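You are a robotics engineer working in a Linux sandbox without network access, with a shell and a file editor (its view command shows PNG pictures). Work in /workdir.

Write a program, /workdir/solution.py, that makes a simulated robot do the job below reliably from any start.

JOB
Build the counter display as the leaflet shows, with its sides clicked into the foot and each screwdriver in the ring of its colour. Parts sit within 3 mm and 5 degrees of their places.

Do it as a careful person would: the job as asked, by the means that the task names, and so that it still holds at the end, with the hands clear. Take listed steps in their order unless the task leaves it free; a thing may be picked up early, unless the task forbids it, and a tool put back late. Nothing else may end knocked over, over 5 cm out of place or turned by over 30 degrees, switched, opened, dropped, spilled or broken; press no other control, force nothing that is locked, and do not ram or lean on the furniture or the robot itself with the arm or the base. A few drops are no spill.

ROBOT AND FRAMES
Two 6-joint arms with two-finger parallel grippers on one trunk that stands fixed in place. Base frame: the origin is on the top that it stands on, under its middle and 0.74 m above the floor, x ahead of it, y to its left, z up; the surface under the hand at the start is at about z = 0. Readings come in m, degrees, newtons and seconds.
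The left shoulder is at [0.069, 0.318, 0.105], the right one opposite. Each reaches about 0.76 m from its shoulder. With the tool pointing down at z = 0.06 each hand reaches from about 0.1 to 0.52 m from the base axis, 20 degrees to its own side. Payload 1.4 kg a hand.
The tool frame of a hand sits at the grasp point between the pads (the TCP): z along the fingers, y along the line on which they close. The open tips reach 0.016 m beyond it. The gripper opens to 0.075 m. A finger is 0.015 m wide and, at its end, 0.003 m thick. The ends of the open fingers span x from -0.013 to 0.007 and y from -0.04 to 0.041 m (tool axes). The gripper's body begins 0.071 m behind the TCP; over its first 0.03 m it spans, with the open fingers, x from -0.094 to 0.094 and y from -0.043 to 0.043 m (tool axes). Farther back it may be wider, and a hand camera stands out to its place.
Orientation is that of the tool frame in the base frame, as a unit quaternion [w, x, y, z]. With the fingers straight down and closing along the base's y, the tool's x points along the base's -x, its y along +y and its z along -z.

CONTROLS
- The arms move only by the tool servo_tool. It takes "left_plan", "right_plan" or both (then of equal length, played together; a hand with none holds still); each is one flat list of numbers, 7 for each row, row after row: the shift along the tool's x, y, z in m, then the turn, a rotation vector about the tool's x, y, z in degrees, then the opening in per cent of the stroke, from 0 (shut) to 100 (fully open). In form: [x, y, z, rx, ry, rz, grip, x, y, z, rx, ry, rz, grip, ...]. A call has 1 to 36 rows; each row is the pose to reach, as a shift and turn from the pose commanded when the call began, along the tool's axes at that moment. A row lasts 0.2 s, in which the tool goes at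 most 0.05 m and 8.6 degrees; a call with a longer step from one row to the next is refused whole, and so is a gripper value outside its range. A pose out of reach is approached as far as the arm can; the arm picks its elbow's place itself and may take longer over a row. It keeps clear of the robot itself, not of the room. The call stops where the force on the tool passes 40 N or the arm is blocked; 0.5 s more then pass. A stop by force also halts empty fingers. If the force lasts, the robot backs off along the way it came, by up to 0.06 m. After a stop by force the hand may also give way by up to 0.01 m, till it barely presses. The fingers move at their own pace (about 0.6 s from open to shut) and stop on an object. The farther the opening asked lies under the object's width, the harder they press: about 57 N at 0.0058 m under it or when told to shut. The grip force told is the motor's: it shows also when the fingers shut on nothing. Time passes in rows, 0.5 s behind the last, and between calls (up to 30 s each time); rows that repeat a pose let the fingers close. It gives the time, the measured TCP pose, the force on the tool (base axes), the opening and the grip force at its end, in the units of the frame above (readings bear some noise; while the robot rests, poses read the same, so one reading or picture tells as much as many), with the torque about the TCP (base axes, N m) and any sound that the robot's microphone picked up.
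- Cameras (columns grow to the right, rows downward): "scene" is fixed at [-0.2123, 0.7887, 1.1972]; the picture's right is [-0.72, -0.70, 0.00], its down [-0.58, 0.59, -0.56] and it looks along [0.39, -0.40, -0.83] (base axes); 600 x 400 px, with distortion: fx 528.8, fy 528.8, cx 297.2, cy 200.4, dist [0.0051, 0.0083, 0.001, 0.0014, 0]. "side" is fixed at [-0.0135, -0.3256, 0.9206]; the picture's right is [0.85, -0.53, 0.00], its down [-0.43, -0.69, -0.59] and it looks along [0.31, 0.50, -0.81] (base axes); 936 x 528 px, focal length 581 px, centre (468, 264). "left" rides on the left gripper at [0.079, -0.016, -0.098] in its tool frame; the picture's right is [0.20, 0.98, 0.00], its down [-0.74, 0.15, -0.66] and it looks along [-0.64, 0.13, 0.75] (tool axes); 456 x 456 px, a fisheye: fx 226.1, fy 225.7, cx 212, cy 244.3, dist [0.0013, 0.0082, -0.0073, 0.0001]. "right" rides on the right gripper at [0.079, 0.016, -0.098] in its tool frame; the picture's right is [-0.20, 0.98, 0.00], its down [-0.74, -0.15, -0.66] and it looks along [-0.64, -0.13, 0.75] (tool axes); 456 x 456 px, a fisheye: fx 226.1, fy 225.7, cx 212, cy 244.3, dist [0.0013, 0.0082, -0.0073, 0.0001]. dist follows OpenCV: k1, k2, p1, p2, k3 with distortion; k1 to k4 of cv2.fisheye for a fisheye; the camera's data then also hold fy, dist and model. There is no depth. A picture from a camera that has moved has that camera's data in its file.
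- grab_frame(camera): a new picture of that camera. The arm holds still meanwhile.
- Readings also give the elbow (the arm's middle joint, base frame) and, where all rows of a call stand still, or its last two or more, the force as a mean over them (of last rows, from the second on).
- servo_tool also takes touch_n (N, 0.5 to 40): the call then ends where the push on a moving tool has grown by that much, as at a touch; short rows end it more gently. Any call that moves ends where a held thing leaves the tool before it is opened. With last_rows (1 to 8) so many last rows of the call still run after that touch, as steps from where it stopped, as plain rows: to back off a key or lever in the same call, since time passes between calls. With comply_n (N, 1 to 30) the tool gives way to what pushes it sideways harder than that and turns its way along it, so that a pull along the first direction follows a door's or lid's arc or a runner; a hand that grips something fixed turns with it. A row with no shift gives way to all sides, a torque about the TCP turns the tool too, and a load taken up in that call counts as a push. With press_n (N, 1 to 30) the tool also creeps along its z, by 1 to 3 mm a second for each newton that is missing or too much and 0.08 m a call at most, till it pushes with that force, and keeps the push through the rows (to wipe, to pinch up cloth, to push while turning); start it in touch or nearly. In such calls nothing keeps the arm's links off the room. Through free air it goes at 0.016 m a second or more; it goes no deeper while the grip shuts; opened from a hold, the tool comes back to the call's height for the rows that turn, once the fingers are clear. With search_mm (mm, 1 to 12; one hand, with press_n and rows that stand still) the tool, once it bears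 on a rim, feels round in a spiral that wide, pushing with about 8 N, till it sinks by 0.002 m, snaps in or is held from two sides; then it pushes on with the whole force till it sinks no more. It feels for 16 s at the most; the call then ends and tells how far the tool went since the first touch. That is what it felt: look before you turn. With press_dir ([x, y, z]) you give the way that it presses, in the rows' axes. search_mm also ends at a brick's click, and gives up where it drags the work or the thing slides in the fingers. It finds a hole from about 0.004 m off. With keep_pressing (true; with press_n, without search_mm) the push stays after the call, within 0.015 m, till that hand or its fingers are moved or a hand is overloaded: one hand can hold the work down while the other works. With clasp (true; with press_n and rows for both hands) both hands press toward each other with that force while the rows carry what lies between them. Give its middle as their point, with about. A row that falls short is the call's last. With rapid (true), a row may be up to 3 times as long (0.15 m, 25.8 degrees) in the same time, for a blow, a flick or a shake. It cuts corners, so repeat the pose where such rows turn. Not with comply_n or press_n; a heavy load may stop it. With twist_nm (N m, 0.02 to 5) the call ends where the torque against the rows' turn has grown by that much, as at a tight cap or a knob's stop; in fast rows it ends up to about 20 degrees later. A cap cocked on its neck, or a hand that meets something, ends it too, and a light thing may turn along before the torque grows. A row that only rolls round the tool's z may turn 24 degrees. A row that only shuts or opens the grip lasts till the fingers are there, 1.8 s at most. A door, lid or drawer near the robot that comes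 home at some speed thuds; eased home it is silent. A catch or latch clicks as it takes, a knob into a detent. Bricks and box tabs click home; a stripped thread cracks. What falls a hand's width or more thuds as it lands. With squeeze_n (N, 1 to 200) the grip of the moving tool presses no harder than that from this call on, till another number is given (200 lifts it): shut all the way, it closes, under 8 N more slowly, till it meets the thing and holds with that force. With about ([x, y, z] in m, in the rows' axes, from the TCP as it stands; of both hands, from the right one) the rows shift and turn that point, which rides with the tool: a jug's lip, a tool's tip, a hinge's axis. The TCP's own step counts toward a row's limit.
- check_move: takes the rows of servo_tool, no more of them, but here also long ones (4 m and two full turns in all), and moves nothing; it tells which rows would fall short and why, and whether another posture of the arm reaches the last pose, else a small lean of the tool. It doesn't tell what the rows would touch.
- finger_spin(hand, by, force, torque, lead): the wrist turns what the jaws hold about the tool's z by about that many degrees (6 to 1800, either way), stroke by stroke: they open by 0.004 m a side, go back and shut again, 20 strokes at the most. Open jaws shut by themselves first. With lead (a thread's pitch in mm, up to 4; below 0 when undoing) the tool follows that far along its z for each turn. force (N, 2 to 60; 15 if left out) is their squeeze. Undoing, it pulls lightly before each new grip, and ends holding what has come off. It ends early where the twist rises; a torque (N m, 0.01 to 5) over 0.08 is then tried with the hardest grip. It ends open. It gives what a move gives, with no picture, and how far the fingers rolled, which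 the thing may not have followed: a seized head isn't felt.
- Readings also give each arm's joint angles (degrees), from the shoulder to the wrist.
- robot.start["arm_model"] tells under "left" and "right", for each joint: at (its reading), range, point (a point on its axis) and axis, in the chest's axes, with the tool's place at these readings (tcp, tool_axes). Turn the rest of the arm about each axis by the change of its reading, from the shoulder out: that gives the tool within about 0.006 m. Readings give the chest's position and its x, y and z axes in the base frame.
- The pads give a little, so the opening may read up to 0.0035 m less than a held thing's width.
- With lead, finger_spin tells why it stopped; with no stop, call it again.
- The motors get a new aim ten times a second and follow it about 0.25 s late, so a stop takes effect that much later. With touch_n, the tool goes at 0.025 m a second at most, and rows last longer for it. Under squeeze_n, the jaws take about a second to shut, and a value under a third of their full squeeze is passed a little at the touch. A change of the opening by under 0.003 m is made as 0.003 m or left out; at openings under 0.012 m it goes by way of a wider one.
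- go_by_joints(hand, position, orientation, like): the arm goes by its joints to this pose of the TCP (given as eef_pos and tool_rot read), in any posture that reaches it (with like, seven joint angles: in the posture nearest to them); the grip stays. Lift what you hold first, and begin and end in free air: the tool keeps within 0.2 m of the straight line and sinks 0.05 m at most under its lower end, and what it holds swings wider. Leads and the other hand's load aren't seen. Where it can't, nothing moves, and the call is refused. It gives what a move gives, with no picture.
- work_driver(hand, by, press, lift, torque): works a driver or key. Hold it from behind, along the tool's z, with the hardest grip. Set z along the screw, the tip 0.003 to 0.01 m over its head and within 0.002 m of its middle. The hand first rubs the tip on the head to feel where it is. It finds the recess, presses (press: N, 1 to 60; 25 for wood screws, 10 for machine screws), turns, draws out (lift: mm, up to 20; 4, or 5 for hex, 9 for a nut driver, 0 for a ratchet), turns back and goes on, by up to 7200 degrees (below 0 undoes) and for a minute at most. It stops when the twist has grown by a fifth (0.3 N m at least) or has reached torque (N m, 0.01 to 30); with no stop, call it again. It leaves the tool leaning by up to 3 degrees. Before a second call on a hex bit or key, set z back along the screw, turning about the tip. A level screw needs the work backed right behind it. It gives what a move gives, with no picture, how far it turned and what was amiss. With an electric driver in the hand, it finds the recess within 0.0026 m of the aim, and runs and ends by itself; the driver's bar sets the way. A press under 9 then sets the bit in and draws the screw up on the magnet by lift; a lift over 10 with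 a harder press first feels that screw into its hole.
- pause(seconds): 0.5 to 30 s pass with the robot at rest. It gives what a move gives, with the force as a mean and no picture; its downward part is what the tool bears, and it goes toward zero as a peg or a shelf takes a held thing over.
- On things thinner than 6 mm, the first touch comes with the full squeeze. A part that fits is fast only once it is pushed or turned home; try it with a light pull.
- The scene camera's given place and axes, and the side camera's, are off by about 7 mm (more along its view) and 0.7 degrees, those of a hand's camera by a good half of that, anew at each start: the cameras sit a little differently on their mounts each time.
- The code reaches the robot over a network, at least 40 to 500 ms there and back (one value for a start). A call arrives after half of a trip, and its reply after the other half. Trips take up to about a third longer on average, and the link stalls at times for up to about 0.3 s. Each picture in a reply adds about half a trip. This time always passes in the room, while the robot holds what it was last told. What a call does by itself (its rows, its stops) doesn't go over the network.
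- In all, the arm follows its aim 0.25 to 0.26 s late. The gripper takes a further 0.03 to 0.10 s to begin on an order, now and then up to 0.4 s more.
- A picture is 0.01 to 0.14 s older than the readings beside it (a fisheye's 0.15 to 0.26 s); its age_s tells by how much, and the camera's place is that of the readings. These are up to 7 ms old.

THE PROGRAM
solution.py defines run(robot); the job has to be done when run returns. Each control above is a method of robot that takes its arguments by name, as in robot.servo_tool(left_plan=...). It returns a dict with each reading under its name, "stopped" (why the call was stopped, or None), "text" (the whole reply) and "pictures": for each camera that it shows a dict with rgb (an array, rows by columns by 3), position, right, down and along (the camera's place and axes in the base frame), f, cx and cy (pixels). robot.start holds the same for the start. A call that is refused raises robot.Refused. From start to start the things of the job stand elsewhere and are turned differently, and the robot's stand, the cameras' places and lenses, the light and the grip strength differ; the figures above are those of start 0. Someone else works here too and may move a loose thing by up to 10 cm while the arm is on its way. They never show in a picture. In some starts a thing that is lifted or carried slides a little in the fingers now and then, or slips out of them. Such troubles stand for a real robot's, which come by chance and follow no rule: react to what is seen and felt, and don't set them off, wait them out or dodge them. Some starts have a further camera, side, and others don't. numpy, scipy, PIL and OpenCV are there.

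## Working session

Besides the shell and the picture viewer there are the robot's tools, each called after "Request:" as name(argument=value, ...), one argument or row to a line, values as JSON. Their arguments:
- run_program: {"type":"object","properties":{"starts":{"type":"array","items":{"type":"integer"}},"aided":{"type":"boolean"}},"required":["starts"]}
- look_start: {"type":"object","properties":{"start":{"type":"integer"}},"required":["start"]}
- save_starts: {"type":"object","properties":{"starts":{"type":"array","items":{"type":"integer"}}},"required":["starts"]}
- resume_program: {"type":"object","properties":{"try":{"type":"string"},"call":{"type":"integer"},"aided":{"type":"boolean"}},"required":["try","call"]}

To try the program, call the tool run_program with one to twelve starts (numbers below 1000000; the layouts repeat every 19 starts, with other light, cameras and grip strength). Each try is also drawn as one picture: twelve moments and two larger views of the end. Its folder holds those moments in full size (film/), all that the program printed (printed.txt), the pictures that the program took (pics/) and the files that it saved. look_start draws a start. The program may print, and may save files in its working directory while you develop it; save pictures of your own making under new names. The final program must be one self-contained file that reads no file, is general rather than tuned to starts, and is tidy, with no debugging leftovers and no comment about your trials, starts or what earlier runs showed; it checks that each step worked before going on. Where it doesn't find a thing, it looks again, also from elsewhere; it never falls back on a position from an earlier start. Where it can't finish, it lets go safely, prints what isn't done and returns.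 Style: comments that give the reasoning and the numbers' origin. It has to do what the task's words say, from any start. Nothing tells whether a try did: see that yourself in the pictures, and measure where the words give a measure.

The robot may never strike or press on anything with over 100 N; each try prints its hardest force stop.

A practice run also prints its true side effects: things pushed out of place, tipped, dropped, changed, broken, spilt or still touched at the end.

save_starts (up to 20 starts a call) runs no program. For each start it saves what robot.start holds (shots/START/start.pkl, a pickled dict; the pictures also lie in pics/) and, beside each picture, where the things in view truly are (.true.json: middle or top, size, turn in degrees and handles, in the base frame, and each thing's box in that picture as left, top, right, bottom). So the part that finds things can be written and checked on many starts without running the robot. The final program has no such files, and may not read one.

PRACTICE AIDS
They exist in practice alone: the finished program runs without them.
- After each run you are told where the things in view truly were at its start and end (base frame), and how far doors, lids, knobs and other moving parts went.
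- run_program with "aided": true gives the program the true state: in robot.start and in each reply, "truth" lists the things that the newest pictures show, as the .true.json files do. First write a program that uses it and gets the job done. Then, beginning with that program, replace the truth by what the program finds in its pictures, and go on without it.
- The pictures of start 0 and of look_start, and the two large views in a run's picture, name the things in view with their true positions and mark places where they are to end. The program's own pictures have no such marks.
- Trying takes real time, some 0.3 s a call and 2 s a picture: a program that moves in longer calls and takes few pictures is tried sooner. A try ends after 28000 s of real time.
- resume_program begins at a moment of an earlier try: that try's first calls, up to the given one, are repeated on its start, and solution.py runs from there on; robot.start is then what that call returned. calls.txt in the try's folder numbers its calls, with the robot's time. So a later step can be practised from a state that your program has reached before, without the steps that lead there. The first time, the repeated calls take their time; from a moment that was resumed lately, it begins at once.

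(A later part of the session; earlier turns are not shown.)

Request:
run_program(
  starts=[87,88,89,90,91,92,93,95,96,97,98,99],
)

```text
start 87: the program ran to its end; ended at 1315 s after 593 calls; force stops 0; side effects: none; picture: runs/046_start87/film.png
truly, at the start (base frame, m): display foot middle [0.319, -0.048, 0.013], turned -72.0 degrees; display sign middle [0.361, -0.386, 0.06], turned -3.0 degrees; green stubby screwdriver middle [0.156, 0.169, 0.013], turned -15.0 degrees; orange stubby screwdriver middle [0.251, 0.27, 0.013], turned -29.0 degrees; two-hole rail middle [0.153, -0.036, 0.007], turned 102.0 degrees; red screwdriver middle [0.404, 0.225, 0.013], turned 94.0 degrees; blue screwdriver middle [0.459, 0.312, 0.013], turned 81.0 degrees; yellow screwdriver middle [0.37, 0.164, 0.013], turned 90.0 degrees; three-hole rail middle [0.47, -0.008, 0.007], turned -89.0 degrees; stepped display side middle [0.327, -0.239, 0.101], turned -92.0 degrees; stepped display side middle [0.323, -0.314, 0.101], turned -92.0 degrees; slotted panel rest middle [0.363, -0.316, 0.013], turned -92.0 degrees; yellow selector cam middle [0.265, -0.473, 0.029], turned -20.0 degrees; green grease tin middle [0.395, 0.52, 0.008], turned -90.0 degrees; yellow bit holder carton middle [0.245, 0.51, 0.008], turned 5.0 degrees; clear model cover middle [0.425, -0.57, 0.012], turned -90.0 degrees
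truly, at the end (base frame, m): display foot middle [0.319, -0.048, 0.013], turned -72.0 degrees; display sign middle [0.367, -0.032, 0.216], turned 108.0 degrees; green stubby screwdriver middle [0.271, -0.022, 0.098], turned -133.0 degrees; orange stubby screwdriver middle [0.294, -0.094, 0.098], turned -107.0 degrees; two-hole rail middle [0.283, -0.059, 0.081], turned -72.0 degrees; red screwdriver middle [0.309, 0.024, 0.136], turned -140.0 degrees; blue screwdriver middle [0.329, -0.044, 0.136], turned -81.0 degrees; yellow screwdriver middle [0.351, -0.112, 0.136], turned -102.0 degrees; three-hole rail middle [0.33, -0.044, 0.129], turned -73.0 degrees; stepped display side middle [0.285, 0.057, 0.102], turned -73.0 degrees; stepped display side middle [0.352, -0.153, 0.102], turned -72.0 degrees; yellow selector cam middle [0.265, -0.473, 0.029], turned -20.0 degrees; yellow bit holder carton middle [0.245, 0.51, 0.008], turned 5.0 degrees; toothed ratchet wheel middle [0.275, -0.56, 0.025], turned -90.0 degrees; brown mailer right inner wall middle [0.25, 0.629, 0.002], turned to -0.0 degrees (shut 90.0, open 0.0); brown mailer right wall top middle [0.25, 0.66, 0.002], turned to -0.0 degrees (shut 90.0, open 0.0)
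truly, parts that move: brown mailer right inner wall turns from 90 (shut) to 0 (open) degrees: -0 at the start, -0 to -0 on the way, -0 at the end; brown mailer right wall top turns from 90 (shut) to 0 (open) degrees: -0 at the start, -0 to -0 on the way, -0 at the end; brown mailer right front ear turns from 90 (shut) to 0 (open) degrees: -0 at the start, -0 to -0 on the way, -0 at the end; brown mailer right outer wall turns from 90 (shut) to 0 (open) degrees: -0 at the start, -0 to -0 on the way, -0 at the end
[40] install: the left arm was stopped: stopped in row 7 (left hand): the held thing left the tool; the commanded pose is now the measured one
[174] install: the green driver jams
[180] install: the green driver jams
[200] The display is built.

start 88: the program ran to its end; ended at 1375 s after 545 calls; force stops 0; side effects: none; picture: runs/046_start88/film.png
truly, at the start (base frame, m): display foot middle [0.336, 0.272, 0.013], turned -82.0 degrees; display sign middle [0.243, -0.081, 0.06], turned 0.0 degrees; green stubby screwdriver middle [0.13, 0.425, 0.013], turned -23.0 degrees; orange stubby screwdriver middle [0.193, 0.544, 0.013], turned 19.0 degrees; two-hole rail middle [0.202, 0.238, 0.007], turned -89.0 degrees; red screwdriver middle [0.376, 0.531, 0.013], turned 89.0 degrees; blue screwdriver middle [0.393, 0.589, 0.013], turned 85.0 degrees; yellow screwdriver middle [0.405, 0.468, 0.013], turned 95.0 degrees; three-hole rail middle [0.471, 0.24, 0.007], turned -89.0 degrees; stepped display side middle [0.203, 0.059, 0.101], turned -90.0 degrees; stepped display side middle [0.203, -0.011, 0.101], turned -90.0 degrees; clear model cover middle [0.425, -0.27, 0.012], turned -90.0 degrees; toothed ratchet wheel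 middle [0.275, -0.26, 0.025], turned -90.0 degrees; wide bronze bush middle [0.27, -0.35, 0.005], turned -90.0 degrees; yellow selector cam middle [0.265, -0.173, 0.029], turned -20.0 degrees; display leaflet middle [0.616, 0.215, 0.133], turned -89.0 degrees
truly, at the end (base frame, m): display foot middle [0.336, 0.272, 0.013], turned -82.0 degrees; display sign middle [0.243, -0.082, 0.06], turned 0.0 degrees; green stubby screwdriver middle [0.13, 0.425, 0.013], turned -23.0 degrees; orange stubby screwdriver middle [0.193, 0.544, 0.013], turned 19.0 degrees; two-hole rail middle [0.298, 0.267, 0.081], turned -82.0 degrees; red screwdriver middle [0.376, 0.531, 0.013], turned 89.0 degrees; blue screwdriver middle [0.393, 0.589, 0.013], turned 85.0 degrees; yellow screwdriver middle [0.405, 0.468, 0.013], turned 95.0 degrees; three-hole rail middle [0.348, 0.274, 0.129], turned -83.0 degrees; stepped display side middle [0.321, 0.381, 0.102], turned -82.0 degrees; stepped display side middle [0.35, 0.163, 0.102], turned -82.0 degrees; ratchet model base middle [0.325, -0.52, 0.037], turned -90.0 degrees; wide bronze bush middle [0.27, -0.35, 0.005], turned -90.0 degrees; toothed ratchet wheel middle [0.275, -0.26, 0.025], turned -90.0 degrees; green model pawl middle [0.317, -0.723, 0.011], turned -82.0 degrees; clear model cover middle [0.425, -0.27, 0.012], turned -90.0 degrees
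[67] install: the left arm was stopped: stopped in row 13 (left hand): the held thing left the tool; the commanded pose is now the measured one
[82] install: the left arm was stopped: stopped in row 8 (left hand): the held thing left the tool; the commanded pose is now the measured one
[103] install: the two-hole rail is nowhere to be seen
[122] install: the two-hole rail is nowhere to be seen
[141] install: the two-hole rail is nowhere to be seen
[159] install: the two-hole rail is nowhere to be seen
[177] install: the two-hole rail is nowhere to be seen
[195] install: the two-hole rail is nowhere to be seen
[195] Not done: two-hole rail, sign, yellow driver, blue driver, red driver, orange driver, green driver

start 89: the program ran to its end; ended at 1095 s after 499 calls; force stops 0; side effects: none; picture: runs/046_start89/film.png
truly, at the start (base frame, m): display foot middle [0.326, 0.246, 0.013], turned -90.0 degrees; display sign middle [0.303, -0.102, 0.06], turned 3.0 degrees; green stubby screwdriver middle [0.181, 0.433, 0.013], turned 3.0 degrees; orange stubby screwdriver middle [0.167, 0.562, 0.013], turned -15.0 degrees; two-hole rail middle [0.176, 0.23, 0.007], turned -78.0 degrees; red screwdriver middle [0.366, 0.51, 0.013], turned 90.0 degrees; blue screwdriver middle [0.461, 0.584, 0.013], turned 104.0 degrees; yellow screwdriver middle [0.372, 0.438, 0.013], turned 94.0 degrees; three-hole rail middle [0.452, 0.267, 0.007], turned 91.0 degrees; stepped display side middle [0.254, 0.035, 0.101], turned -87.0 degrees; stepped display side middle [0.258, -0.035, 0.101], turned -87.0 degrees; clear model cover middle [0.425, -0.27, 0.012], turned -90.0 degrees; toothed ratchet wheel middle [0.275, -0.26, 0.025], turned -90.0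 degrees; wide bronze bush middle [0.27, -0.35, 0.005], turned -90.0 degrees; yellow selector cam middle [0.265, -0.173, 0.029], turned -20.0 degrees; yellow bit holder carton middle [0.245, 0.81, 0.008], turned 5.0 degrees
truly, at the end (base frame, m): display foot middle [0.326, 0.247, 0.013], turned -90.0 degrees; display sign middle [0.377, 0.247, 0.216], turned -90.0 degrees; green stubby screwdriver middle [0.288, 0.286, 0.098], turned -131.0 degrees; orange stubby screwdriver middle [0.288, 0.208, 0.098], turned -57.0 degrees; two-hole rail middle [0.288, 0.247, 0.081], turned -90.0 degrees; red screwdriver middle [0.337, 0.32, 0.136], turned -129.0 degrees; blue screwdriver middle [0.339, 0.247, 0.136], turned -130.0 degrees; yellow screwdriver middle [0.34, 0.176, 0.136], turned -94.0 degrees; three-hole rail middle [0.338, 0.247, 0.129], turned -90.0 degrees; stepped display side middle [0.326, 0.357, 0.102], turned -90.0 degrees; stepped display side middle [0.327, 0.137, 0.102], turned -90.0 degrees; ratchet model base middle [0.325, -0.52, 0.037], turned -90.0 degrees; wide bronze bush middle [0.27, -0.35, 0.005], turned -90.0 degrees; toothed ratchet wheel middle [0.275, -0.26, 0.025], turned -90.0 degrees; green model pawl middle [0.317, -0.723, 0.011], turned -82.0 degrees; clear model cover middle [0.425, -0.27, 0.012], turned -90.0 degrees
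truly, parts that move: brown mailer right inner wall turns from 90 (shut) to 0 (open) degrees: -0 at the start, -0 to -0 on the way, -0 at the end; brown mailer right wall top turns from 90 (shut) to 0 (open) degrees: -0 at the start, -0 to -0 on the way, -0 at the end
[175] The display is built.

start 90: the program ran to its end; ended at 404 s after 158 calls; force stops 0; side effects: none; picture: runs/046_start90/film.png
truly, at the start (base frame, m): display foot middle [0.351, 0.12, 0.013], turned -92.0 degrees; display sign middle [0.309, -0.253, 0.06], turned 3.0 degrees; green stubby screwdriver middle [0.208, 0.296, 0.013], turned -17.0 degrees; orange stubby screwdriver middle [0.132, 0.444, 0.013], turned 3.0 degrees; two-hole rail middle [0.208, 0.092, 0.007], turned -76.0 degrees; red screwdriver middle [0.382, 0.372, 0.013], turned 93.0 degrees; blue screwdriver middle [0.375, 0.449, 0.013], turned 100.0 degrees; yellow screwdriver middle [0.382, 0.321, 0.013], turned 91.0 degrees; three-hole rail middle [0.465, 0.115, 0.007], turned -90.0 degrees; stepped display side middle [0.261, -0.116, 0.101], turned -87.0 degrees; stepped display side middle [0.265, -0.186, 0.101], turned -87.0 degrees; yellow selector cam middle [0.265, -0.323, 0.029], turned -20.0 degrees; clear model cover middle [0.425, -0.42, 0.012], turned -90.0 degrees; slotted panel rest middle [0.305, -0.183, 0.013], turned -87.0 degrees; toothed ratchet wheel middle [0.275, -0.41, 0.025], turned -90.0 degrees; display leaflet middle [0.603, 0.138, 0.133], turned -89.0 degrees
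truly, at the end (base frame, m): display foot middle [0.135, 0.485, 0.029], turned -17.0 degrees; display sign middle [0.309, -0.253, 0.06], turned 3.0 degrees; green stubby screwdriver middle [0.203, 0.283, 0.013], turned -18.0 degrees; orange stubby screwdriver middle [0.159, 0.425, 0.019], turned -30.0 degrees; two-hole rail middle [0.208, 0.092, 0.007], turned -76.0 degrees; red screwdriver middle [0.398, 0.323, 0.013], turned 104.0 degrees; blue screwdriver middle [0.42, 0.468, 0.013], turned -148.0 degrees; yellow screwdriver middle [0.392, 0.291, 0.013], turned 104.0 degrees; three-hole rail middle [0.465, 0.115, 0.007], turned -90.0 degrees; stepped display side middle [0.022, 0.534, 0.1], turned -16.0 degrees; stepped display side middle [0.265, -0.186, 0.101], turned -87.0 degrees; wide bronze bush middle [0.27, -0.5, 0.005], turned -90.0 degrees; toothed ratchet wheel middle [0.275, -0.41, 0.025], turned -90.0 degrees; yellow selector cam middle [0.265, -0.323, 0.029], turned -20.0 degrees; clear model cover middle [0.425, -0.42, 0.012], turned -90.0 degrees; yellow bit holder carton middle [0.245, 0.66, 0.008], turned 5.0 degrees
truly, parts that move: brown mailer right inner wall turns from 90 (shut) to 0 (open) degrees: -0 at the start, -0 to -0 on the way, -0 at the end; brown mailer right wall top turns from 90 (shut) to 0 (open) degrees: -0 at the start, -0 to -0 on the way, -0 at the end
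[23] install: the left arm was stopped: stopped in row 11 (left hand): the arm was blocked; the commanded pose is now the measured one
[23] install: the left arm was held up 43 mm from its aim
[23] install: the left arm was held up 34 mm from its aim
[23] install: the left arm was held up 21 mm from its aim
[27] install: the foot is not where it was
[29] install: the left arm was held up 120 mm from its aim
[29] install: the left arm was held up 70 mm from its aim
[29] install: the left arm was stopped: stopped in row 6 (left hand): the arm was blocked; the commanded pose is now the measured one
[31] put_down: the left arm was held up 73 mm from its aim
[33] put_down: the left arm was held up 72 mm from its aim
[35] put_down: the left arm was held up 74 mm from its aim
[37] put_down: the left arm was held up 73 mm from its aim
[39] put_down: the left arm was held up 74 mm from its aim
[41] put_down: the left arm was held up 72 mm from its aim
[43] put_down: the left arm was held up 73 mm from its aim
[45] put_down: the left arm was held up 73 mm from its aim
[45] Not done: first side, second side, three-hole rail, two-hole rail, sign, yellow driver, blue driver, red driver, orange driver, green driver

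start 91: the program ran to its end; ended at 1325 s after 518 calls; force stops 0; side effects: none; picture: runs/046_start91/film.png
truly, at the start (base frame, m): display foot middle [0.331, 0.259, 0.013], turned -95.0 degrees; display sign middle [0.325, -0.119, 0.06], turned -1.0 degrees; green stubby screwdriver middle [0.153, 0.468, 0.013], turned -18.0 degrees; orange stubby screwdriver middle [0.23, 0.577, 0.013], turned -8.0 degrees; two-hole rail middle [0.196, 0.218, 0.007], turned -81.0 degrees; red screwdriver middle [0.384, 0.523, 0.013], turned 94.0 degrees; blue screwdriver middle [0.415, 0.61, 0.013], turned 85.0 degrees; yellow screwdriver middle [0.385, 0.454, 0.013], turned 88.0 degrees; three-hole rail middle [0.458, 0.198, 0.007], turned -89.0 degrees; stepped display side middle [0.287, 0.021, 0.101], turned -91.0 degrees; stepped display side middle [0.286, -0.049, 0.101], turned -91.0 degrees; clear model cover middle [0.425, -0.27, 0.012], turned -90.0 degrees; toothed ratchet wheel middle [0.275, -0.26, 0.025], turned -90.0 degrees; wide bronze bush middle [0.27, -0.35, 0.005], turned -90.0 degrees; yellow selector cam middle [0.265, -0.173, 0.029], turned -20.0 degrees; yellow bit holder carton middle [0.245, 0.81, 0.008], turned 5.0 degrees
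truly, at the end (base frame, m): display foot middle [0.331, 0.259, 0.013], turned -95.0 degrees; display sign middle [0.382, 0.253, 0.216], turned -95.0 degrees; green stubby screwdriver middle [0.297, 0.301, 0.098], turned -125.0 degrees; orange stubby screwdriver middle [0.289, 0.226, 0.098], turned -75.0 degrees; two-hole rail middle [0.293, 0.263, 0.081], turned -95.0 degrees; red screwdriver middle [0.35, 0.33, 0.136], turned -116.0 degrees; blue screwdriver middle [0.343, 0.257, 0.136], turned -146.0 degrees; yellow screwdriver middle [0.337, 0.185, 0.136], turned -62.0 degrees; three-hole rail middle [0.343, 0.257, 0.129], turned -95.0 degrees; stepped display side middle [0.342, 0.368, 0.102], turned -95.0 degrees; stepped display side middle [0.321, 0.149, 0.102], turned -95.0 degrees; ratchet model base middle [0.325, -0.52, 0.037], turned -90.0 degrees; wide bronze bush middle [0.27, -0.35, 0.005], turned -90.0 degrees; toothed ratchet wheel middle [0.275, -0.26, 0.025], turned -90.0 degrees; green model pawl middle [0.317, -0.723, 0.011], turned -82.0 degrees; clear model cover middle [0.425, -0.27, 0.012], turned -90.0 degrees
truly, parts that move: brown mailer right inner wall turns from 90 (shut) to 0 (open) degrees: -0 at the start, -0 to -0 on the way, -0 at the end
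[57] install: the left arm was stopped: stopped in row 4 (left hand): the held thing left the tool; the commanded pose is now the measured one
[178] The display is built.

start 92: the program ran to its end; ended at 1157 s after 513 calls; force stops 0; side effects: none; picture: runs/046_start92/film.png
truly, at the start (base frame, m): display foot middle [0.35, 0.343, 0.013], turned -94.0 degrees; display sign middle [0.367, 0.009, 0.06], turned 12.0 degrees; green stubby screwdriver middle [0.194, 0.553, 0.013], turned -10.0 degrees; orange stubby screwdriver middle [0.148, 0.678, 0.013], turned -13.0 degrees; two-hole rail middle [0.202, 0.347, 0.007], turned -75.0 degrees; red screwdriver middle [0.381, 0.617, 0.013], turned 88.0 degrees; blue screwdriver middle [0.383, 0.672, 0.013], turned 92.0 degrees; yellow screwdriver middle [0.369, 0.539, 0.013], turned 95.0 degrees; three-hole rail middle [0.478, 0.36, 0.007], turned -94.0 degrees; stepped display side middle [0.298, 0.137, 0.101], turned -78.0 degrees; stepped display side middle [0.313, 0.069, 0.101], turned -78.0 degrees; clear model cover middle [0.425, -0.17, 0.012], turned -90.0 degrees; wide bronze bush middle [0.27, -0.25, 0.005], turned -90.0 degrees; ratchet model base middle [0.325, -0.42, 0.037], turned -90.0 degrees; toothed ratchet wheel middle [0.275, -0.16, 0.025], turned -90.0 degrees; display leaflet middle [0.624, 0.365, 0.133], turned -90.0 degrees
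truly, at the end (base frame, m): display foot middle [0.35, 0.343, 0.013], turned -94.0 degrees; display sign middle [0.4, 0.34, 0.216], turned -94.0 degrees; green stubby screwdriver middle [0.314, 0.382, 0.098], turned -96.0 degrees; orange stubby screwdriver middle [0.31, 0.308, 0.098], turned -128.0 degrees; two-hole rail middle [0.312, 0.345, 0.081], turned -94.0 degrees; red screwdriver middle [0.366, 0.415, 0.136], turned -126.0 degrees; blue screwdriver middle [0.363, 0.342, 0.136], turned -133.0 degrees; yellow screwdriver middle [0.359, 0.271, 0.136], turned -145.0 degrees; three-hole rail middle [0.362, 0.342, 0.129], turned -93.0 degrees; stepped display side middle [0.357, 0.453, 0.102], turned -93.0 degrees; stepped display side middle [0.343, 0.233, 0.102], turned -93.0 degrees; ratchet model base middle [0.325, -0.42, 0.037], turned -90.0 degrees; green model pawl middle [0.317, -0.623, 0.011], turned -82.0 degrees; wide bronze bush middle [0.27, -0.25, 0.005], turned -90.0 degrees; red model pawl middle [0.323, -0.733, 0.011], turned -98.0 degrees; toothed ratchet wheel middle [0.275, -0.16, 0.025], turned -90.0 degrees
truly, parts that move: brown mailer right inner wall turns from 90 (shut) to 0 (open) degrees: -0 at the start, -0 to -0 on the way, -0 at the end
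[43] install: the left arm was stopped: stopped in row 7 (left hand): the held thing left the tool; the commanded pose is now the measured one
[179] The display is built.

start 93: the program ran to its end; ended at 1170 s after 553 calls; force stops 0; side effects: none; picture: runs/046_start93/film.png
truly, at the start (base frame, m): display foot middle [0.346, 0.087, 0.013], turned -88.0 degrees; display sign middle [0.333, -0.256, 0.06], turned -2.0 degrees; green stubby screwdriver middle [0.226, 0.275, 0.013], turned -5.0 degrees; orange stubby screwdriver middle [0.147, 0.386, 0.013], turned 39.0 degrees; two-hole rail middle [0.154, 0.098, 0.007], turned 98.0 degrees; red screwdriver middle [0.369, 0.331, 0.013], turned 92.0 degrees; blue screwdriver middle [0.39, 0.412, 0.013], turned 97.0 degrees; yellow screwdriver middle [0.365, 0.254, 0.013], turned 89.0 degrees; three-hole rail middle [0.462, 0.08, 0.007], turned -87.0 degrees; stepped display side middle [0.298, -0.114, 0.101], turned -92.0 degrees; stepped display side middle [0.296, -0.184, 0.101], turned -92.0 degrees; clear model cover middle [0.425, -0.47, 0.012], turned -90.0 degrees; yellow selector cam middle [0.265, -0.373, 0.029], turned -20.0 degrees; toothed ratchet wheel middle [0.275, -0.46, 0.025], turned -90.0 degrees; wide bronze bush middle [0.27, -0.55, 0.005], turned -90.0 degrees; display leaflet middle [0.61, 0.158, 0.133], turned -91.0 degrees
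truly, at the end (base frame, m): display foot middle [0.346, 0.087, 0.013], turned -88.0 degrees; display sign middle [0.396, 0.088, 0.216], turned 92.0 degrees; green stubby screwdriver middle [0.307, 0.124, 0.098], turned -110.0 degrees; orange stubby screwdriver middle [0.309, 0.048, 0.098], turned -151.0 degrees; two-hole rail middle [0.307, 0.086, 0.081], turned -88.0 degrees; red screwdriver middle [0.354, 0.159, 0.136], turned -70.0 degrees; blue screwdriver middle [0.357, 0.086, 0.136], turned -65.0 degrees; yellow screwdriver middle [0.361, 0.015, 0.136], turned -106.0 degrees; three-hole rail middle [0.358, 0.087, 0.129], turned -88.0 degrees; stepped display side middle [0.342, 0.196, 0.102], turned -88.0 degrees; stepped display side middle [0.349, -0.023, 0.102], turned -88.0 degrees; toothed ratchet wheel middle [0.275, -0.46, 0.025], turned -90.0 degrees; yellow selector cam middle [0.265, -0.373, 0.029], turned -20.0 degrees; wide bronze bush middle [0.27, -0.55, 0.005], turned -90.0 degrees; yellow bit holder carton middle [0.245, 0.61, 0.008], turned 5.0 degrees; clear model cover middle [0.425, -0.47, 0.012], turned -90.0 degrees
truly, parts that move: brown mailer right inner wall turns from 90 (shut) to 0 (open) degrees: -0 at the start, -0 to -0 on the way, -0 at the end; brown mailer right wall top turns from 90 (shut) to 0 (open) degrees: -0 at the start, -0 to -0 on the way, -0 at the end
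[67] install: the left arm was stopped: stopped in row 5 (left hand): the held thing left the tool; the commanded pose is now the measured one
[186] The display is built.

start 95: the program ran to its end; ended at 1671 s after 636 calls; force stops 0; side effects: none; picture: runs/046_start95/film.png
truly, at the start (base frame, m): display foot middle [0.331, 0.159, 0.013], turned -79.0 degrees; display sign middle [0.37, -0.194, 0.06], turned 11.0 degrees; green stubby screwdriver middle [0.22, 0.363, 0.013], turned -1.0 degrees; orange stubby screwdriver middle [0.157, 0.452, 0.013], turned 7.0 degrees; two-hole rail middle [0.151, 0.21, 0.007], turned 96.0 degrees; red screwdriver middle [0.366, 0.425, 0.013], turned 92.0 degrees; blue screwdriver middle [0.466, 0.491, 0.013], turned 89.0 degrees; yellow screwdriver middle [0.4, 0.356, 0.013], turned 95.0 degrees; three-hole rail middle [0.489, 0.133, 0.007], turned -88.0 degrees; stepped display side middle [0.304, -0.064, 0.101], turned -79.0 degrees; stepped display side middle [0.318, -0.133, 0.101], turned -79.0 degrees; yellow bit holder carton middle [0.245, 0.71, 0.008], turned 5.0 degrees; clear model cover middle [0.425, -0.37, 0.012], turned -90.0 degrees; yellow selector cam middle [0.265, -0.273, 0.029], turned -20.0 degrees; toothed ratchet wheel middle [0.275, -0.36, 0.025], turned -90.0 degrees; slotted panel rest middle [0.357, -0.125, 0.013], turned -79.0 degrees
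truly, at the end (base frame, m): display foot middle [0.284, 0.101, 0.013], turned -78.0 degrees; display sign middle [0.333, 0.112, 0.216], turned 103.0 degrees; green stubby screwdriver middle [0.238, 0.131, 0.098], turned -101.0 degrees; orange stubby screwdriver middle [0.255, 0.056, 0.098], turned -121.0 degrees; two-hole rail middle [0.247, 0.093, 0.081], turned -78.0 degrees; red screwdriver middle [0.281, 0.174, 0.136], turned -90.0 degrees; blue screwdriver middle [0.297, 0.105, 0.136], turned -78.0 degrees; yellow screwdriver middle [0.312, 0.034, 0.136], turned -81.0 degrees; three-hole rail middle [0.296, 0.104, 0.129], turned -78.0 degrees; stepped display side middle [0.26, 0.208, 0.102], turned -77.0 degrees; stepped display side middle [0.308, -0.007, 0.102], turned -77.0 degrees; wide bronze bush middle [0.27, -0.45, 0.005], turned -90.0 degrees; toothed ratchet wheel middle [0.275, -0.36, 0.025], turned -90.0 degrees; ratchet model base middle [0.325, -0.62, 0.037], turned -90.0 degrees; yellow selector cam middle [0.265, -0.273, 0.029], turned -20.0 degrees; yellow bit holder carton middle [0.245, 0.71, 0.008], turned 5.0 degrees
truly, parts that move: brown mailer right inner wall turns from 90 (shut) to 0 (open) degrees: -0 at the start, -0 to -0 on the way, -0 at the end; brown mailer right wall top turns from 90 (shut) to 0 (open) degrees: -0 at the start, -0 to -0 on the way, -0 at the end
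[95] install: the sign sits 3.2 mm off its place
[113] install: the sign sits 3.5 mm off its place
[165] install: out of the left arm's reach
[209] The display is built.

start 96: the program ran to its end; ended at 1536 s after 596 calls; force stops 0; side effects: none; picture: runs/046_start96/film.png
truly, at the start (base frame, m): display foot middle [0.326, 0.371, 0.013], turned -96.0 degrees; display sign middle [0.284, 0.012, 0.06], turned -7.0 degrees; green stubby screwdriver middle [0.209, 0.505, 0.013], turned 6.0 degrees; orange stubby screwdriver middle [0.229, 0.685, 0.013], turned 0.0 degrees; two-hole rail middle [0.132, 0.547, 0.007], turned 87.0 degrees; red screwdriver middle [0.369, 0.609, 0.013], turned 92.0 degrees; blue screwdriver middle [0.395, 0.694, 0.013], turned 90.0 degrees; yellow screwdriver middle [0.378, 0.544, 0.013], turned 91.0 degrees; three-hole rail middle [0.458, 0.354, 0.007], turned 91.0 degrees; stepped display side middle [0.261, 0.156, 0.101], turned -97.0 degrees; stepped display side middle [0.253, 0.086, 0.101], turned -97.0 degrees; clear model cover middle [0.425, -0.17, 0.012], turned -90.0 degrees; wide bronze bush middle [0.27, -0.25, 0.005], turned -90.0 degrees; ratchet model base middle [0.325, -0.42, 0.037], turned -90.0 degrees; toothed ratchet wheel middle [0.275, -0.16, 0.025], turned -90.0 degrees; display leaflet middle [0.612, 0.378, 0.133], turned -90.0 degrees
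truly, at the end (base frame, m): display foot middle [0.283, 0.328, 0.013], turned -95.0 degrees; display sign middle [0.333, 0.323, 0.216], turned -95.0 degrees; green stubby screwdriver middle [0.249, 0.369, 0.098], turned -106.0 degrees; orange stubby screwdriver middle [0.242, 0.294, 0.098], turned -34.0 degrees; two-hole rail middle [0.245, 0.331, 0.081], turned -95.0 degrees; red screwdriver middle [0.302, 0.398, 0.136], turned -74.0 degrees; blue screwdriver middle [0.297, 0.328, 0.136], turned -114.0 degrees; yellow screwdriver middle [0.289, 0.256, 0.136], turned -133.0 degrees; three-hole rail middle [0.296, 0.327, 0.129], turned -95.0 degrees; stepped display side middle [0.293, 0.437, 0.102], turned -95.0 degrees; stepped display side middle [0.274, 0.218, 0.102], turned -95.0 degrees; ratchet model base middle [0.325, -0.42, 0.037], turned -90.0 degrees; green model pawl middle [0.317, -0.623, 0.011], turned -82.0 degrees; wide bronze bush middle [0.27, -0.25, 0.005], turned -90.0 degrees; red model pawl middle [0.323, -0.733, 0.011], turned -98.0 degrees; toothed ratchet wheel middle [0.275, -0.16, 0.025], turned -90.0 degrees
truly, parts that move: brown mailer right inner wall turns from 90 (shut) to 0 (open) degrees: -0 at the start, -0 to -0 on the way, -0 at the end
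[153] install: the left arm was stopped: stopped in row 6 (left hand): the held thing left the tool; the commanded pose is now the measured one
[195] The display is built.

start 97: the program ran to its end; ended at 1376 s after 589 calls; force stops 0; side effects: none; picture: runs/046_start97/film.png
truly, at the start (base frame, m): display foot middle [0.279, 0.293, 0.013], turned 5.0 degrees; display sign middle [0.341, 0.0, 0.06], turned 4.0 degrees; green stubby screwdriver middle [0.232, 0.556, 0.013], turned -17.0 degrees; orange stubby screwdriver middle [0.23, 0.689, 0.013], turned -7.0 degrees; two-hole rail middle [0.133, 0.521, 0.007], turned 80.0 degrees; red screwdriver middle [0.395, 0.625, 0.013], turned 86.0 degrees; blue screwdriver middle [0.368, 0.684, 0.013], turned 91.0 degrees; yellow screwdriver middle [0.38, 0.56, 0.013], turned 91.0 degrees; three-hole rail middle [0.463, 0.376, 0.007], turned -92.0 degrees; stepped display side middle [0.292, 0.138, 0.101], turned -86.0 degrees; stepped display side middle [0.296, 0.068, 0.101], turned -86.0 degrees; clear model cover middle [0.425, -0.17, 0.012], turned -90.0 degrees; wide bronze bush middle [0.27, -0.25, 0.005], turned -90.0 degrees; ratchet model base middle [0.325, -0.42, 0.037], turned -90.0 degrees; toothed ratchet wheel middle [0.275, -0.16, 0.025], turned -90.0 degrees; display leaflet middle [0.609, 0.362, 0.133], turned -89.0 degrees
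truly, at the end (base frame, m): display foot middle [0.322, 0.356, 0.013], turned -93.0 degrees; display sign middle [0.373, 0.352, 0.216], turned -93.0 degrees; green stubby screwdriver middle [0.286, 0.396, 0.098], turned -115.0 degrees; orange stubby screwdriver middle [0.282, 0.321, 0.098], turned -125.0 degrees; two-hole rail middle [0.284, 0.358, 0.081], turned -93.0 degrees; red screwdriver middle [0.34, 0.426, 0.136], turned -172.0 degrees; blue screwdriver middle [0.336, 0.355, 0.136], turned -106.0 degrees; yellow screwdriver middle [0.331, 0.283, 0.136], turned -133.0 degrees; three-hole rail middle [0.335, 0.355, 0.129], turned -93.0 degrees; stepped display side middle [0.328, 0.466, 0.102], turned -93.0 degrees; stepped display side middle [0.316, 0.246, 0.102], turned -93.0 degrees; ratchet model base middle [0.325, -0.42, 0.037], turned -90.0 degrees; green model pawl middle [0.317, -0.623, 0.011], turned -82.0 degrees; wide bronze bush middle [0.27, -0.25, 0.005], turned -90.0 degrees; red model pawl middle [0.323, -0.733, 0.011], turned -98.0 degrees; toothed ratchet wheel middle [0.275, -0.16, 0.025], turned -90.0 degrees
truly, parts that move: brown mailer right inner wall turns from 90 (shut) to 0 (open) degrees: -0 at the start, -0 to -0 on the way, -0 at the end
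[130] install: the left arm was stopped: stopped in row 5 (left hand): the held thing left the tool; the commanded pose is now the measured one
[186] The display is built.

start 98: the program ran to its end; ended at 1188 s after 574 calls; force stops 0; side effects: none; picture: runs/046_start98/film.png
truly, at the start (base frame, m): display foot middle [0.351, 0.159, 0.013], turned -95.0 degrees; display sign middle [0.288, -0.156, 0.06], turned 1.0 degrees; green stubby screwdriver middle [0.223, 0.362, 0.013], turned -3.0 degrees; orange stubby screwdriver middle [0.197, 0.488, 0.013], turned 36.0 degrees; two-hole rail middle [0.162, 0.228, 0.007], turned 88.0 degrees; red screwdriver middle [0.365, 0.433, 0.013], turned 90.0 degrees; blue screwdriver middle [0.44, 0.514, 0.013], turned 87.0 degrees; yellow screwdriver middle [0.388, 0.38, 0.013], turned 87.0 degrees; three-hole rail middle [0.465, 0.165, 0.007], turned -90.0 degrees; stepped display side middle [0.247, -0.016, 0.101], turned -89.0 degrees; stepped display side middle [0.248, -0.086, 0.101], turned -89.0 degrees; clear model cover middle [0.425, -0.37, 0.012], turned -90.0 degrees; yellow selector cam middle [0.265, -0.273, 0.029], turned -20.0 degrees; toothed ratchet wheel middle [0.275, -0.36, 0.025], turned -90.0 degrees; yellow bit holder carton middle [0.245, 0.71, 0.008], turned 5.0 degrees; wide bronze bush middle [0.27, -0.45, 0.005], turned -90.0 degrees
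truly, at the end (base frame, m): display foot middle [0.35, 0.159, 0.013], turned -95.0 degrees; display sign middle [0.401, 0.154, 0.216], turned 85.0 degrees; green stubby screwdriver middle [0.317, 0.199, 0.098], turned -86.0 degrees; orange stubby screwdriver middle [0.309, 0.125, 0.098], turned -107.0 degrees; two-hole rail middle [0.313, 0.162, 0.081], turned -95.0 degrees; red screwdriver middle [0.369, 0.228, 0.136], turned -155.0 degrees; blue screwdriver middle [0.362, 0.158, 0.136], turned -65.0 degrees; yellow screwdriver middle [0.356, 0.087, 0.136], turned -73.0 degrees; three-hole rail middle [0.363, 0.158, 0.129], turned -95.0 degrees; stepped display side middle [0.36, 0.269, 0.102], turned -95.0 degrees; stepped display side middle [0.341, 0.049, 0.102], turned -95.0 degrees; wide bronze bush middle [0.27, -0.45, 0.005], turned -90.0 degrees; toothed ratchet wheel middle [0.275, -0.36, 0.025], turned -90.0 degrees; ratchet model base middle [0.325, -0.62, 0.037], turned -90.0 degrees; yellow bit holder carton middle [0.245, 0.71, 0.008], turned 5.0 degrees; yellow selector cam middle [0.265, -0.273, 0.029], turned -20.0 degrees
truly, parts that move: brown mailer right inner wall turns from 90 (shut) to 0 (open) degrees: -0 at the start, -0 to -0 on the way, -0 at the end
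[208] The display is built.

start 99: the program ran to its end; ended at 1196 s after 508 calls; force stops 0; side effects: none; picture: runs/046_start99/film.png
truly, at the start (base frame, m): display foot middle [0.337, 0.365, 0.013], turned -85.0 degrees; display sign middle [0.243, 0.029, 0.06], turned -7.0 degrees; green stubby screwdriver middle [0.167, 0.582, 0.013], turned -6.0 degrees; orange stubby screwdriver middle [0.208, 0.696, 0.013], turned 11.0 degrees; two-hole rail middle [0.176, 0.378, 0.007], turned -92.0 degrees; red screwdriver middle [0.369, 0.622, 0.013], turned 92.0 degrees; blue screwdriver middle [0.46, 0.696, 0.013], turned 85.0 degrees; yellow screwdriver middle [0.371, 0.556, 0.013], turned 80.0 degrees; three-hole rail middle [0.465, 0.365, 0.007], turned -90.0 degrees; stepped display side middle [0.219, 0.172, 0.101], turned -97.0 degrees; stepped display side middle [0.211, 0.103, 0.101], turned -97.0 degrees; clear model cover middle [0.425, -0.17, 0.012], turned -90.0 degrees; wide bronze bush middle [0.27, -0.25, 0.005], turned -90.0 degrees; ratchet model base middle [0.325, -0.42, 0.037], turned -90.0 degrees; toothed ratchet wheel middle [0.275, -0.16, 0.025], turned -90.0 degrees; model leaflet middle [0.624, -0.42, 0.133], turned -90.0 degrees
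truly, at the end (base frame, m): display foot middle [0.337, 0.365, 0.013], turned -85.0 degrees; display sign middle [0.387, 0.369, 0.216], turned -85.0 degrees; green stubby screwdriver middle [0.297, 0.399, 0.098], turned -94.0 degrees; orange stubby screwdriver middle [0.304, 0.323, 0.098], turned -118.0 degrees; two-hole rail middle [0.3, 0.361, 0.081], turned -85.0 degrees; red screwdriver middle [0.344, 0.438, 0.136], turned -106.0 degrees; blue screwdriver middle [0.35, 0.365, 0.136], turned -117.0 degrees; yellow screwdriver middle [0.356, 0.293, 0.136], turned -46.0 degrees; three-hole rail middle [0.35, 0.366, 0.129], turned -85.0 degrees; stepped display side middle [0.327, 0.474, 0.102], turned -84.0 degrees; stepped display side middle [0.348, 0.255, 0.102], turned -84.0 degrees; ratchet model base middle [0.325, -0.42, 0.037], turned -90.0 degrees; green model pawl middle [0.317, -0.623, 0.011], turned -82.0 degrees; wide bronze bush middle [0.27, -0.25, 0.005], turned -90.0 degrees; red model pawl middle [0.323, -0.733, 0.011], turned -98.0 degrees; toothed ratchet wheel middle [0.275, -0.16, 0.025], turned -90.0 degrees
truly, parts that move: brown mailer right inner wall turns from 90 (shut) to 0 (open) degrees: -0 at the start, -0 to -0 on the way, -0 at the end; brown mailer right wall top turns from 90 (shut) to 0 (open) degrees: -0 at the start, -0 to -0 on the way, -0 at the end
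[184] The display is built.
```

```bash
cd /workdir; cat runs/046_start90/log.txt | cut -c1-170 | sed -n 1,140p
```

```text
  look 1 scene c5 t15 [-0. -0.  0. -0.  0.  0.] 
  look 2 side c6 t15 [-0.  0.  0. -0. -0. -0.] 
     found foot 1.79 [341. 128.  -0.]
     found rest 1.51 [ 298. -177.   -0.]
     found leaflet 1.34 [501. 135.  -0.]
     found three 1.63 [459. 122.   0.]
     found two 1.77 [201. 100.  -0.]
  look 3 left c8 t22 [  8.8   6.  -10.6  -6.7  -1.8  -0.5] leaflet:0.20/43 foot:0.99/65 three:0.90/106
     found yellow 1.79 [381. 327.  13.]
     found blue 1.75 [374. 456.  12.]
     found red 1.77 [381. 378.  12.]
  look 4 left c10 t27 [-1.1 -0.5  1.1  0.6  0.2  0.1] leaflet:0.34/69 foot:0.97/101 three:0.94/168 yellow:0.98/54 blue:0.92/45 red:0.97/51
     found leaflet 1.01 [508. 130.   1.]
     found green 1.41 [202. 292.  12.]
  look 5 left c13 t36 [-4.  -3.2  2.6 -0.   0.2 -0.4] foot:0.96/93 rest:0.94/61 leaflet:0.78/30 sign:0.71/48 first:0.81/69 second:0.73/78 three:0.84/81 two:0.93/140
     found leaflet 1.4 [505. 131.   0.]
  look 6 left c15 t43 [ 1.4  1.5  2.   0.2 -0.3 -0.1] foot:1.00/77 rest:0.96/13 leaflet:0.52/55 sign:1.00/9 three:0.91/132 yellow:0.99/41 blue:1.00/26 red:1.00/42
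  look 7 left c17 t50 [ 1.1  0.1  0.6 -0.2  0.2  0.6] blue:0.93/46 red:0.87/15
     found orange 1.47 [129. 437.  12.]
  look 8 left c19 t54 [0. 0. 0. 0. 0. 0.] 
  look 9 right c22 t62 [ 6.3  1.3 -1.4 -0.1 -3.1  2.9] foot:0.83/71 rest:0.91/52 leaflet:0.52/34 sign:0.99/50 first:0.94/156 second:0.90/156 three:0.80/74 two:0.91/25 yel
  look 10 right c24 t66 [ 0.3  0.1 -0.3 -0.5 -0.1 -0.7] foot:0.99/69 rest:0.97/19 leaflet:0.65/39 sign:0.95/74 first:0.92/82 second:0.87/140 three:0.89/110
  look 11 right c27 t74 [ 2.2 -0.1 -1.   0.9 -0.5 -0.4] blue:0.43/23 foot:0.91/148 leaflet:0.57/30 three:0.89/123 two:0.93/158 yellow:0.75/38 red:0.73/36 orange:0.68/9 gr
  look 12 left c32 t97 [ 0.  -2.5  5.1 -0.4  0.2  0.7] three:0.00/21 foot:0.75/177 rest:0.98/19 leaflet:0.51/13 two:0.95/239 yellow:0.76/47 blue:0.65/36 red:0.70/35 green
     found foot 1.06 [349. 120.  -0.]
 FOOT MOVED
  look 13 left c32 t97 [ 0.4 -0.   0.1 -0.  -0.   0. ] three:0.00/22 foot:0.76/179 rest:0.98/19 leaflet:0.51/13 two:0.95/239 yellow:0.79/47 blue:0.69/37 red:0.69/35 green
   foot [349. 121.  -0.] -1 [3.6 3.2 0.1 0.  0.  0.4]
   rest [ 303. -183.   -0.] 3 [4.2 3.2 0.1 0.  0.  0.4]
   leaflet [506. 130.   1.] 4 [3.3 3.3 1.6 0.2 0.3 0.4]
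   sign [ 307. -254.    4.] 93 [3.3 4.4 0.3 0.1 0.2 0.4]
   first [ 259. -116.   25.] 3 [4.  3.3 0.2 0.1 0.2 0.4]
   second [ 263. -186.   25.] 3 [4.2 3.3 0.3 0.1 0.1 0.4]
   three [464. 116.   0.] 0 [3.6 3.2 0.1 0.  0.  0.4]
   two [206.  92.   0.] 14 [3.6 3.4 0.1 0.  0.  0.4]
   yellow [382. 323.  12.] 1 [0.2 3.2 3.7 0.4 0.1 1. ]
   blue [376. 452.  12.] 10 [0.2 3.2 4.  0.4 0.2 1.1]
   red [382. 374.  13.] 3 [0.2 3.2 3.8 0.4 0.2 1.1]
   orange [129. 436.  12.] -86 [0.3 4.1 3.6 0.8 0.5 1.5]
   green [203. 289.  12.] -107 [0.3 3.5 3.6 0.5 0.5 1.4]
   left [ 0.56  0.17 -0.54 -5.92  1.29  1.1   0.    0.09  0.07  0.27 -0.33  0.62] [-28.62   0.75   4.91   0.55  -0.04   0.18]
   right [0.18 0.29 0.1  0.62 0.88 4.39 0.   0.11 0.18 0.4  0.69 0.59] [ 2.14 -1.22  2.74  0.07 -0.88  0.07]
checkpoint front call 32 time 97.4
 OUTLOOK 1.0
checkpoint foot call 32 time 97.4
INSTALL first side t 97.4 call 32
 PICK first side left at [ 3.  0. 80.] z [ 0.77  0.   -0.64] x [-0.64  0.   -0.77]
  look 14 left c36 t115 [ 0.1  0.7  1.4 -0.5 -0.3  0.2] leaflet:0.35/21 foot:0.80/159 rest:1.00/27 sign:0.97/19 first:0.92/140 second:0.97/174 three:0.62/95 two:0.97/143 
  look 15 left c38 t119 [ 0.8  0.5 -0.7  0.  -0.1 -0. ] leaflet:0.35/21 foot:0.80/159 rest:1.00/24 sign:0.97/20 first:0.95/140 second:0.97/169 three:0.63/94 two:0.96/148 
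  look 16 left c42 t127 [-0.5 -0.   0.4 -0.1 -0.1  0.1] leaflet:0.27/19 foot:0.72/158 rest:1.00/21 sign:0.96/11 first:0.94/128 second:0.93/137 three:0.62/78 two:0.97/120 
   clamp w 0.0084 [ 0.2  0.  -0.3  0.  -0.2  0. ]
  look 17 left c46 t134 [-0.   0.5 -0.1  0.1 -0.1 -0. ] leaflet:0.28/22 foot:0.84/172 rest:1.00/19 sign:0.71/22 first:0.96/95 second:0.93/193 three:0.68/113 two:0.94/108 
     in hand w 0.0084 [ 1.1 -0.1 -0.3 -0.  -0.6  0. ]
checkpoint first_above call 50 time 154.4
  look 18 left c51 t154 [ 0.3 -0.6  0.7  0.1 -0.2 -0.2] leaflet:0.24/56 foot:0.96/70 first:0.92/95 three:0.91/162 yellow:0.93/71 blue:0.91/38 red:0.88/58
  look 19 right c52 t154 [-4.2  0.7 -2.1 -0.2  0.2 -0.5] leaflet:0.00/25 foot:1.00/104 first:0.97/132 three:0.98/67 two:0.93/125 yellow:0.74/41 blue:0.88/10 red:0.87/27 o
     in hand w 0.0084 [ 0.8  0.1  0.5 -0.4 -0.2  0.4]
     seen [ 1.7  1.1 36.4] rot [ 0.5  0.5 -0.4]
  look 20 left c54 t159 [-0.5 -1.2 -0.3 -0.1  0.1  0. ] leaflet:0.28/52 foot:0.87/70 first:0.95/95 three:0.84/161 yellow:0.89/74 blue:0.94/41 red:0.75/61
  look 21 right c55 t159 [-0.1 -0.1  0.1 -0.1 -0.  -0. ] leaflet:0.02/25 foot:0.77/93 first:0.95/134 three:0.98/67 two:0.93/125 yellow:0.65/35 blue:0.85/10 red:0.68/16 or
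     in hand w 0.0084 [ 0.6 -0.1  0.5  0.   0.   0.2]
     seen [ 0.  -0.2 22.9] rot [-0.3  0.2  0.1]
     bear (0,) [-0.4  0.3 14. ] rot [ 0.1 -0.2  0. ] F [-0.4  0.   0.7]
  look 22 left c58 t165 [-1.4 -0.8  0.2 -0.   0.1  0.1] leaflet:0.29/50 foot:0.85/74 first:0.97/77 three:0.85/160 yellow:0.82/74 blue:0.92/42 red:0.70/61
  look 23 right c59 t165 [ 0.2  0.1  0.1 -0.  -0.   0. ] leaflet:0.00/25 foot:0.90/71 first:0.94/117 three:0.98/67 two:0.92/125 yellow:0.66/22 blue:0.85/10 red:0.68/17 or
     in hand w 0.0084 [ 0.4 -0.  -0.1 -0.1 -0.1  0.5]
     seen [-0.   0.9 14.1] rot [ 0.4 -0.3  0. ]
     bear (1.2,) [-0.5  1.6  1.9] rot [ 0.3 -0.3  0.2] F [-0.5  0.7  1.5]
     bear (5,) [-0.8  2.3  1.3] rot [ 0.4 -0.2  0.2] F [-1.2  1.3  5.6]
     bear (10,) [-1.6  3.5 -0.4] rot [ 0.6 -0.1 -0. ] F [ 1.5  0.5 12.3]
     bear (15,) [-4.2  5.5 -3.7] rot [1.1 0.4 0.1] F [ 1.8  0.3 16.9]
   call 64 stopped in row 11 (left hand): the arm was blocked; the commanded pose is now the measured one snap F [-5.3, 1.8, 2.0] w 0.0084
install: the left arm was stopped: stopped in row 11 (left hand): the arm was blocked; the commanded pose is now the measured one
install: the left arm was held up 43 mm from its aim
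install: the left arm was held up 34 mm from its aim
INSTALL first side t 206.6 call 76
install: the left arm was held up 21 mm from its aim
INSTALL first side t 227.5 call 84
checkpoint first_above call 88 time 244.2
  look 24 left c89 t244 [ 3.3  0.8 -1.1  0.2 -0.5  1.1] foot:0.14/71 leaflet:0.31/54 three:0.02/166 first:0.46/99 yellow:0.76/69 blue:0.93/38 red:0.78/57
  look 25 right c90 t244 [-1.5 -0.   0.2  0.   0.3  0.1] foot:0.05/117 leaflet:0.05/14 first:0.08/146 three:0.00/55 yellow:0.11/47 blue:0.30/8 red:0.20/26 two:0.93/163 or
     refit first side
  look 26 left c90 t244 [ 0.  -0.4 -0.1 -0.  -0.1  0.1] foot:0.05/87 leaflet:0.29/55 three:0.02/166 first:0.98/94 yellow:0.87/69 blue:0.93/38 red:0.80/58
  look 27 right c90 t244 [-0.2  0.1 -0.1  0.   0.   0. ] foot:0.07/115 leaflet:0.04/14 three:0.00/54 yellow:0.08/45 blue:0.27/8 red:0.00/13 first:0.79/141 two:0.93/163 or
     in hand w 0.0086 [  2.2   0.2   5.7  -1.6 -22.7   1.7]
install: the foot is not where it was
INSTALL first side t 254.2 call 93
 SEARCH foot
  look 28 scene c94 t254 [ -0.7  -2.2 -22.    1.    0.1  -0.5] foot:0.10/106 leaflet:0.31/52 first:0.77/56 three:0.55/44 two:0.87/72 yellow:0.98/48 blue:0.99/54 red:0.99/
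  look 29 side c95 t254 [ 0.3  0.8 -0.   0.  -0.   0. ] foot:0.29/132 leaflet:0.35/95 rest:0.82/55 sign:0.97/53 first:0.86/106 three:0.84/203 two:1.00/23 yellow:0.81/74 b
install: the left arm was held up 120 mm from its aim
install: the left arm was held up 70 mm from its aim
   call 103 stopped in row 6 (left hand): the arm was blocked; the commanded pose is now the measured one None F [2.6, 0.5, 0.1] w 0.0084
install: the left arm was stopped: stopped in row 6 (left hand): the arm was blocked; the commanded pose is now the measured one
 SEARCH foot
  look 30 scene c104 t281 [-0.   0.   0.7 -0.  -0.   0. ] foot:0.00/11 leaflet:0.30/59 blue:0.08/54 red:0.26/51 orange:0.28/33 rest:0.95/27 sign:0.75/29 first:0.52/62 sec
  look 31 side c105 t281 [ 0.1 -0.1  0.1 -0.  -0.  -0. ] foot:0.01/161 leaflet:0.30/95 yellow:0.06/19 blue:0.06/78 red:0.15/31 orange:0.37/36 rest:0.84/55 sign:0.96/53 fi
put_down: the left arm was held up 73 mm from its aim
 SEARCH foot
  look 32 scene c110 t296 [-0.1 -0.3 -0.3 -0.   0.  -0. ] foot:0.00/83 leaflet:0.39/62 yellow:0.21/48 blue:0.09/54 red:0.02/51 orange:0.00/10 rest:0.91/9 first:0.85/124 t
  look 33 side c111 t296 [-0.1  0.1  0.1  0.   0.  -0. ] foot:0.00/164 leaflet:0.36/95 yellow:0.17/74 blue:0.08/78 red:0.03/76 orange:0.00/36 first:0.40/78 rest:0.85/55 s
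put_down: the left arm was held up 72 mm from its aim
 SEARCH foot
  look 34 scene c116 t308 [ 0.  0.  0.  0.  0. -0.] foot:0.00/83 leaflet:0.41/62 yellow:0.21/48 blue:0.06/54 red:0.02/51 orange:0.00/10 rest:1.00/9 first:0.83/123 three:0
  look 35 side c117 t308 [-0.1 -0.1  0.1  0.   0.  -0. ] foot:0.00/164 leaflet:0.35/95 yellow:0.13/74 blue:0.06/78 red:0.04/76 orange:0.00/36 rest:0.83/55 sign:0.96/53 fi
put_down: the left arm was held up 74 mm from its aim
 SEARCH foot
  look 36 scene c122 t320 [ 0.1  0.1  0.   0.  -0.   0. ] foot:0.00/81 leaflet:0.39/62 yellow:0.23/48 blue:0.08/54 red:0.02/51 orange:0.00/10 rest:1.00/9 first:0.84/122 t
  look 37 side c123 t320 [-0.1  0.   0.1  0.   0.  -0. ] foot:0.00/164 leaflet:0.37/95 yellow:0.14/74 blue:0.05/78 red:0.07/76 orange:0.00/36 rest:0.83/55 sign:0.96/53 fi
put_down: the left arm was held up 73 mm from its aim
 SEARCH foot
  look 38 scene c128 t332 [ 0.1  0.   0.   0.  -0.   0. ] foot:0.00/82 leaflet:0.38/62 yellow:0.24/48 blue:0.08/54 red:0.02/51 orange:0.00/10 rest:1.00/9 first:0.83/121 t
  look 39 side c129 t332 [-0.1  0.   0.1  0.   0.  -0. ] foot:0.00/164 leaflet:0.35/95 yellow:0.13/74 blue:0.07/78 red:0.06/76 orange:0.02/36 rest:0.83/55 sign:0.95/53 fi
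put_down: the left arm was held up 74 mm from its aim
 SEARCH foot
  look 40 scene c134 t345 [ 0.   0.1  0.1  0.  -0.   0. ] foot:0.00/82 leaflet:0.37/62 yellow:0.26/48 blue:0.11/54 red:0.02/51 orange:0.00/11 rest:1.00/9 first:0.84/122 t
  look 41 side c135 t345 [-0.1  0.   0.   0.   0.  -0. ] foot:0.00/164 leaflet:0.37/95 yellow:0.13/74 blue:0.08/78 red:0.04/76 orange:0.03/36 rest:0.83/55 sign:0.96/53 fi
put_down: the left arm was held up 72 mm from its aim
 SEARCH foot
  look 42 scene c140 t357 [ 0.  0.  0.  0. -0.  0.] foot:0.00/81 leaflet:0.42/62 yellow:0.20/48 blue:0.08/54 red:0.06/51 orange:0.00/11 rest:1.00/9 first:0.81/120 three:0
  look 43 side c141 t357 [-0.1  0.   0.   0.   0.  -0. ] foot:0.00/164 leaflet:0.36/95 yellow:0.14/74 blue:0.05/78 red:0.05/76 orange:0.02/36 rest:0.83/55 sign:0.96/53 fi
put_down: the left arm was held up 73 mm from its aim
 SEARCH foot
  look 44 scene c146 t370 [ 0.  0.  0.  0. -0.  0.] foot:0.00/85 leaflet:0.42/62 yellow:0.20/48 blue:0.08/54 red:0.03/51 orange:0.00/11 rest:1.00/9 first:0.83/121 three:0
  look 45 side c147 t370 [-0.  0.  0.  0.  0. -0.] foot:0.00/164 leaflet:0.35/95 yellow:0.13/74 blue:0.06/78 red:0.06/76 orange:0.00/36 rest:0.85/55 sign:0.96/53 first:0.
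put_down: the left arm was held up 73 mm from its aim
   call 150 stopped in row 2 (left hand): the force on the tool changed by as much as was asked; the commanded pose now lies on the row's line, as far along as the tool g
Not done: first side, second side, three-hole rail, two-hole rail, sign, yellow driver, blue driver, red driver, orange driver, green driver
```

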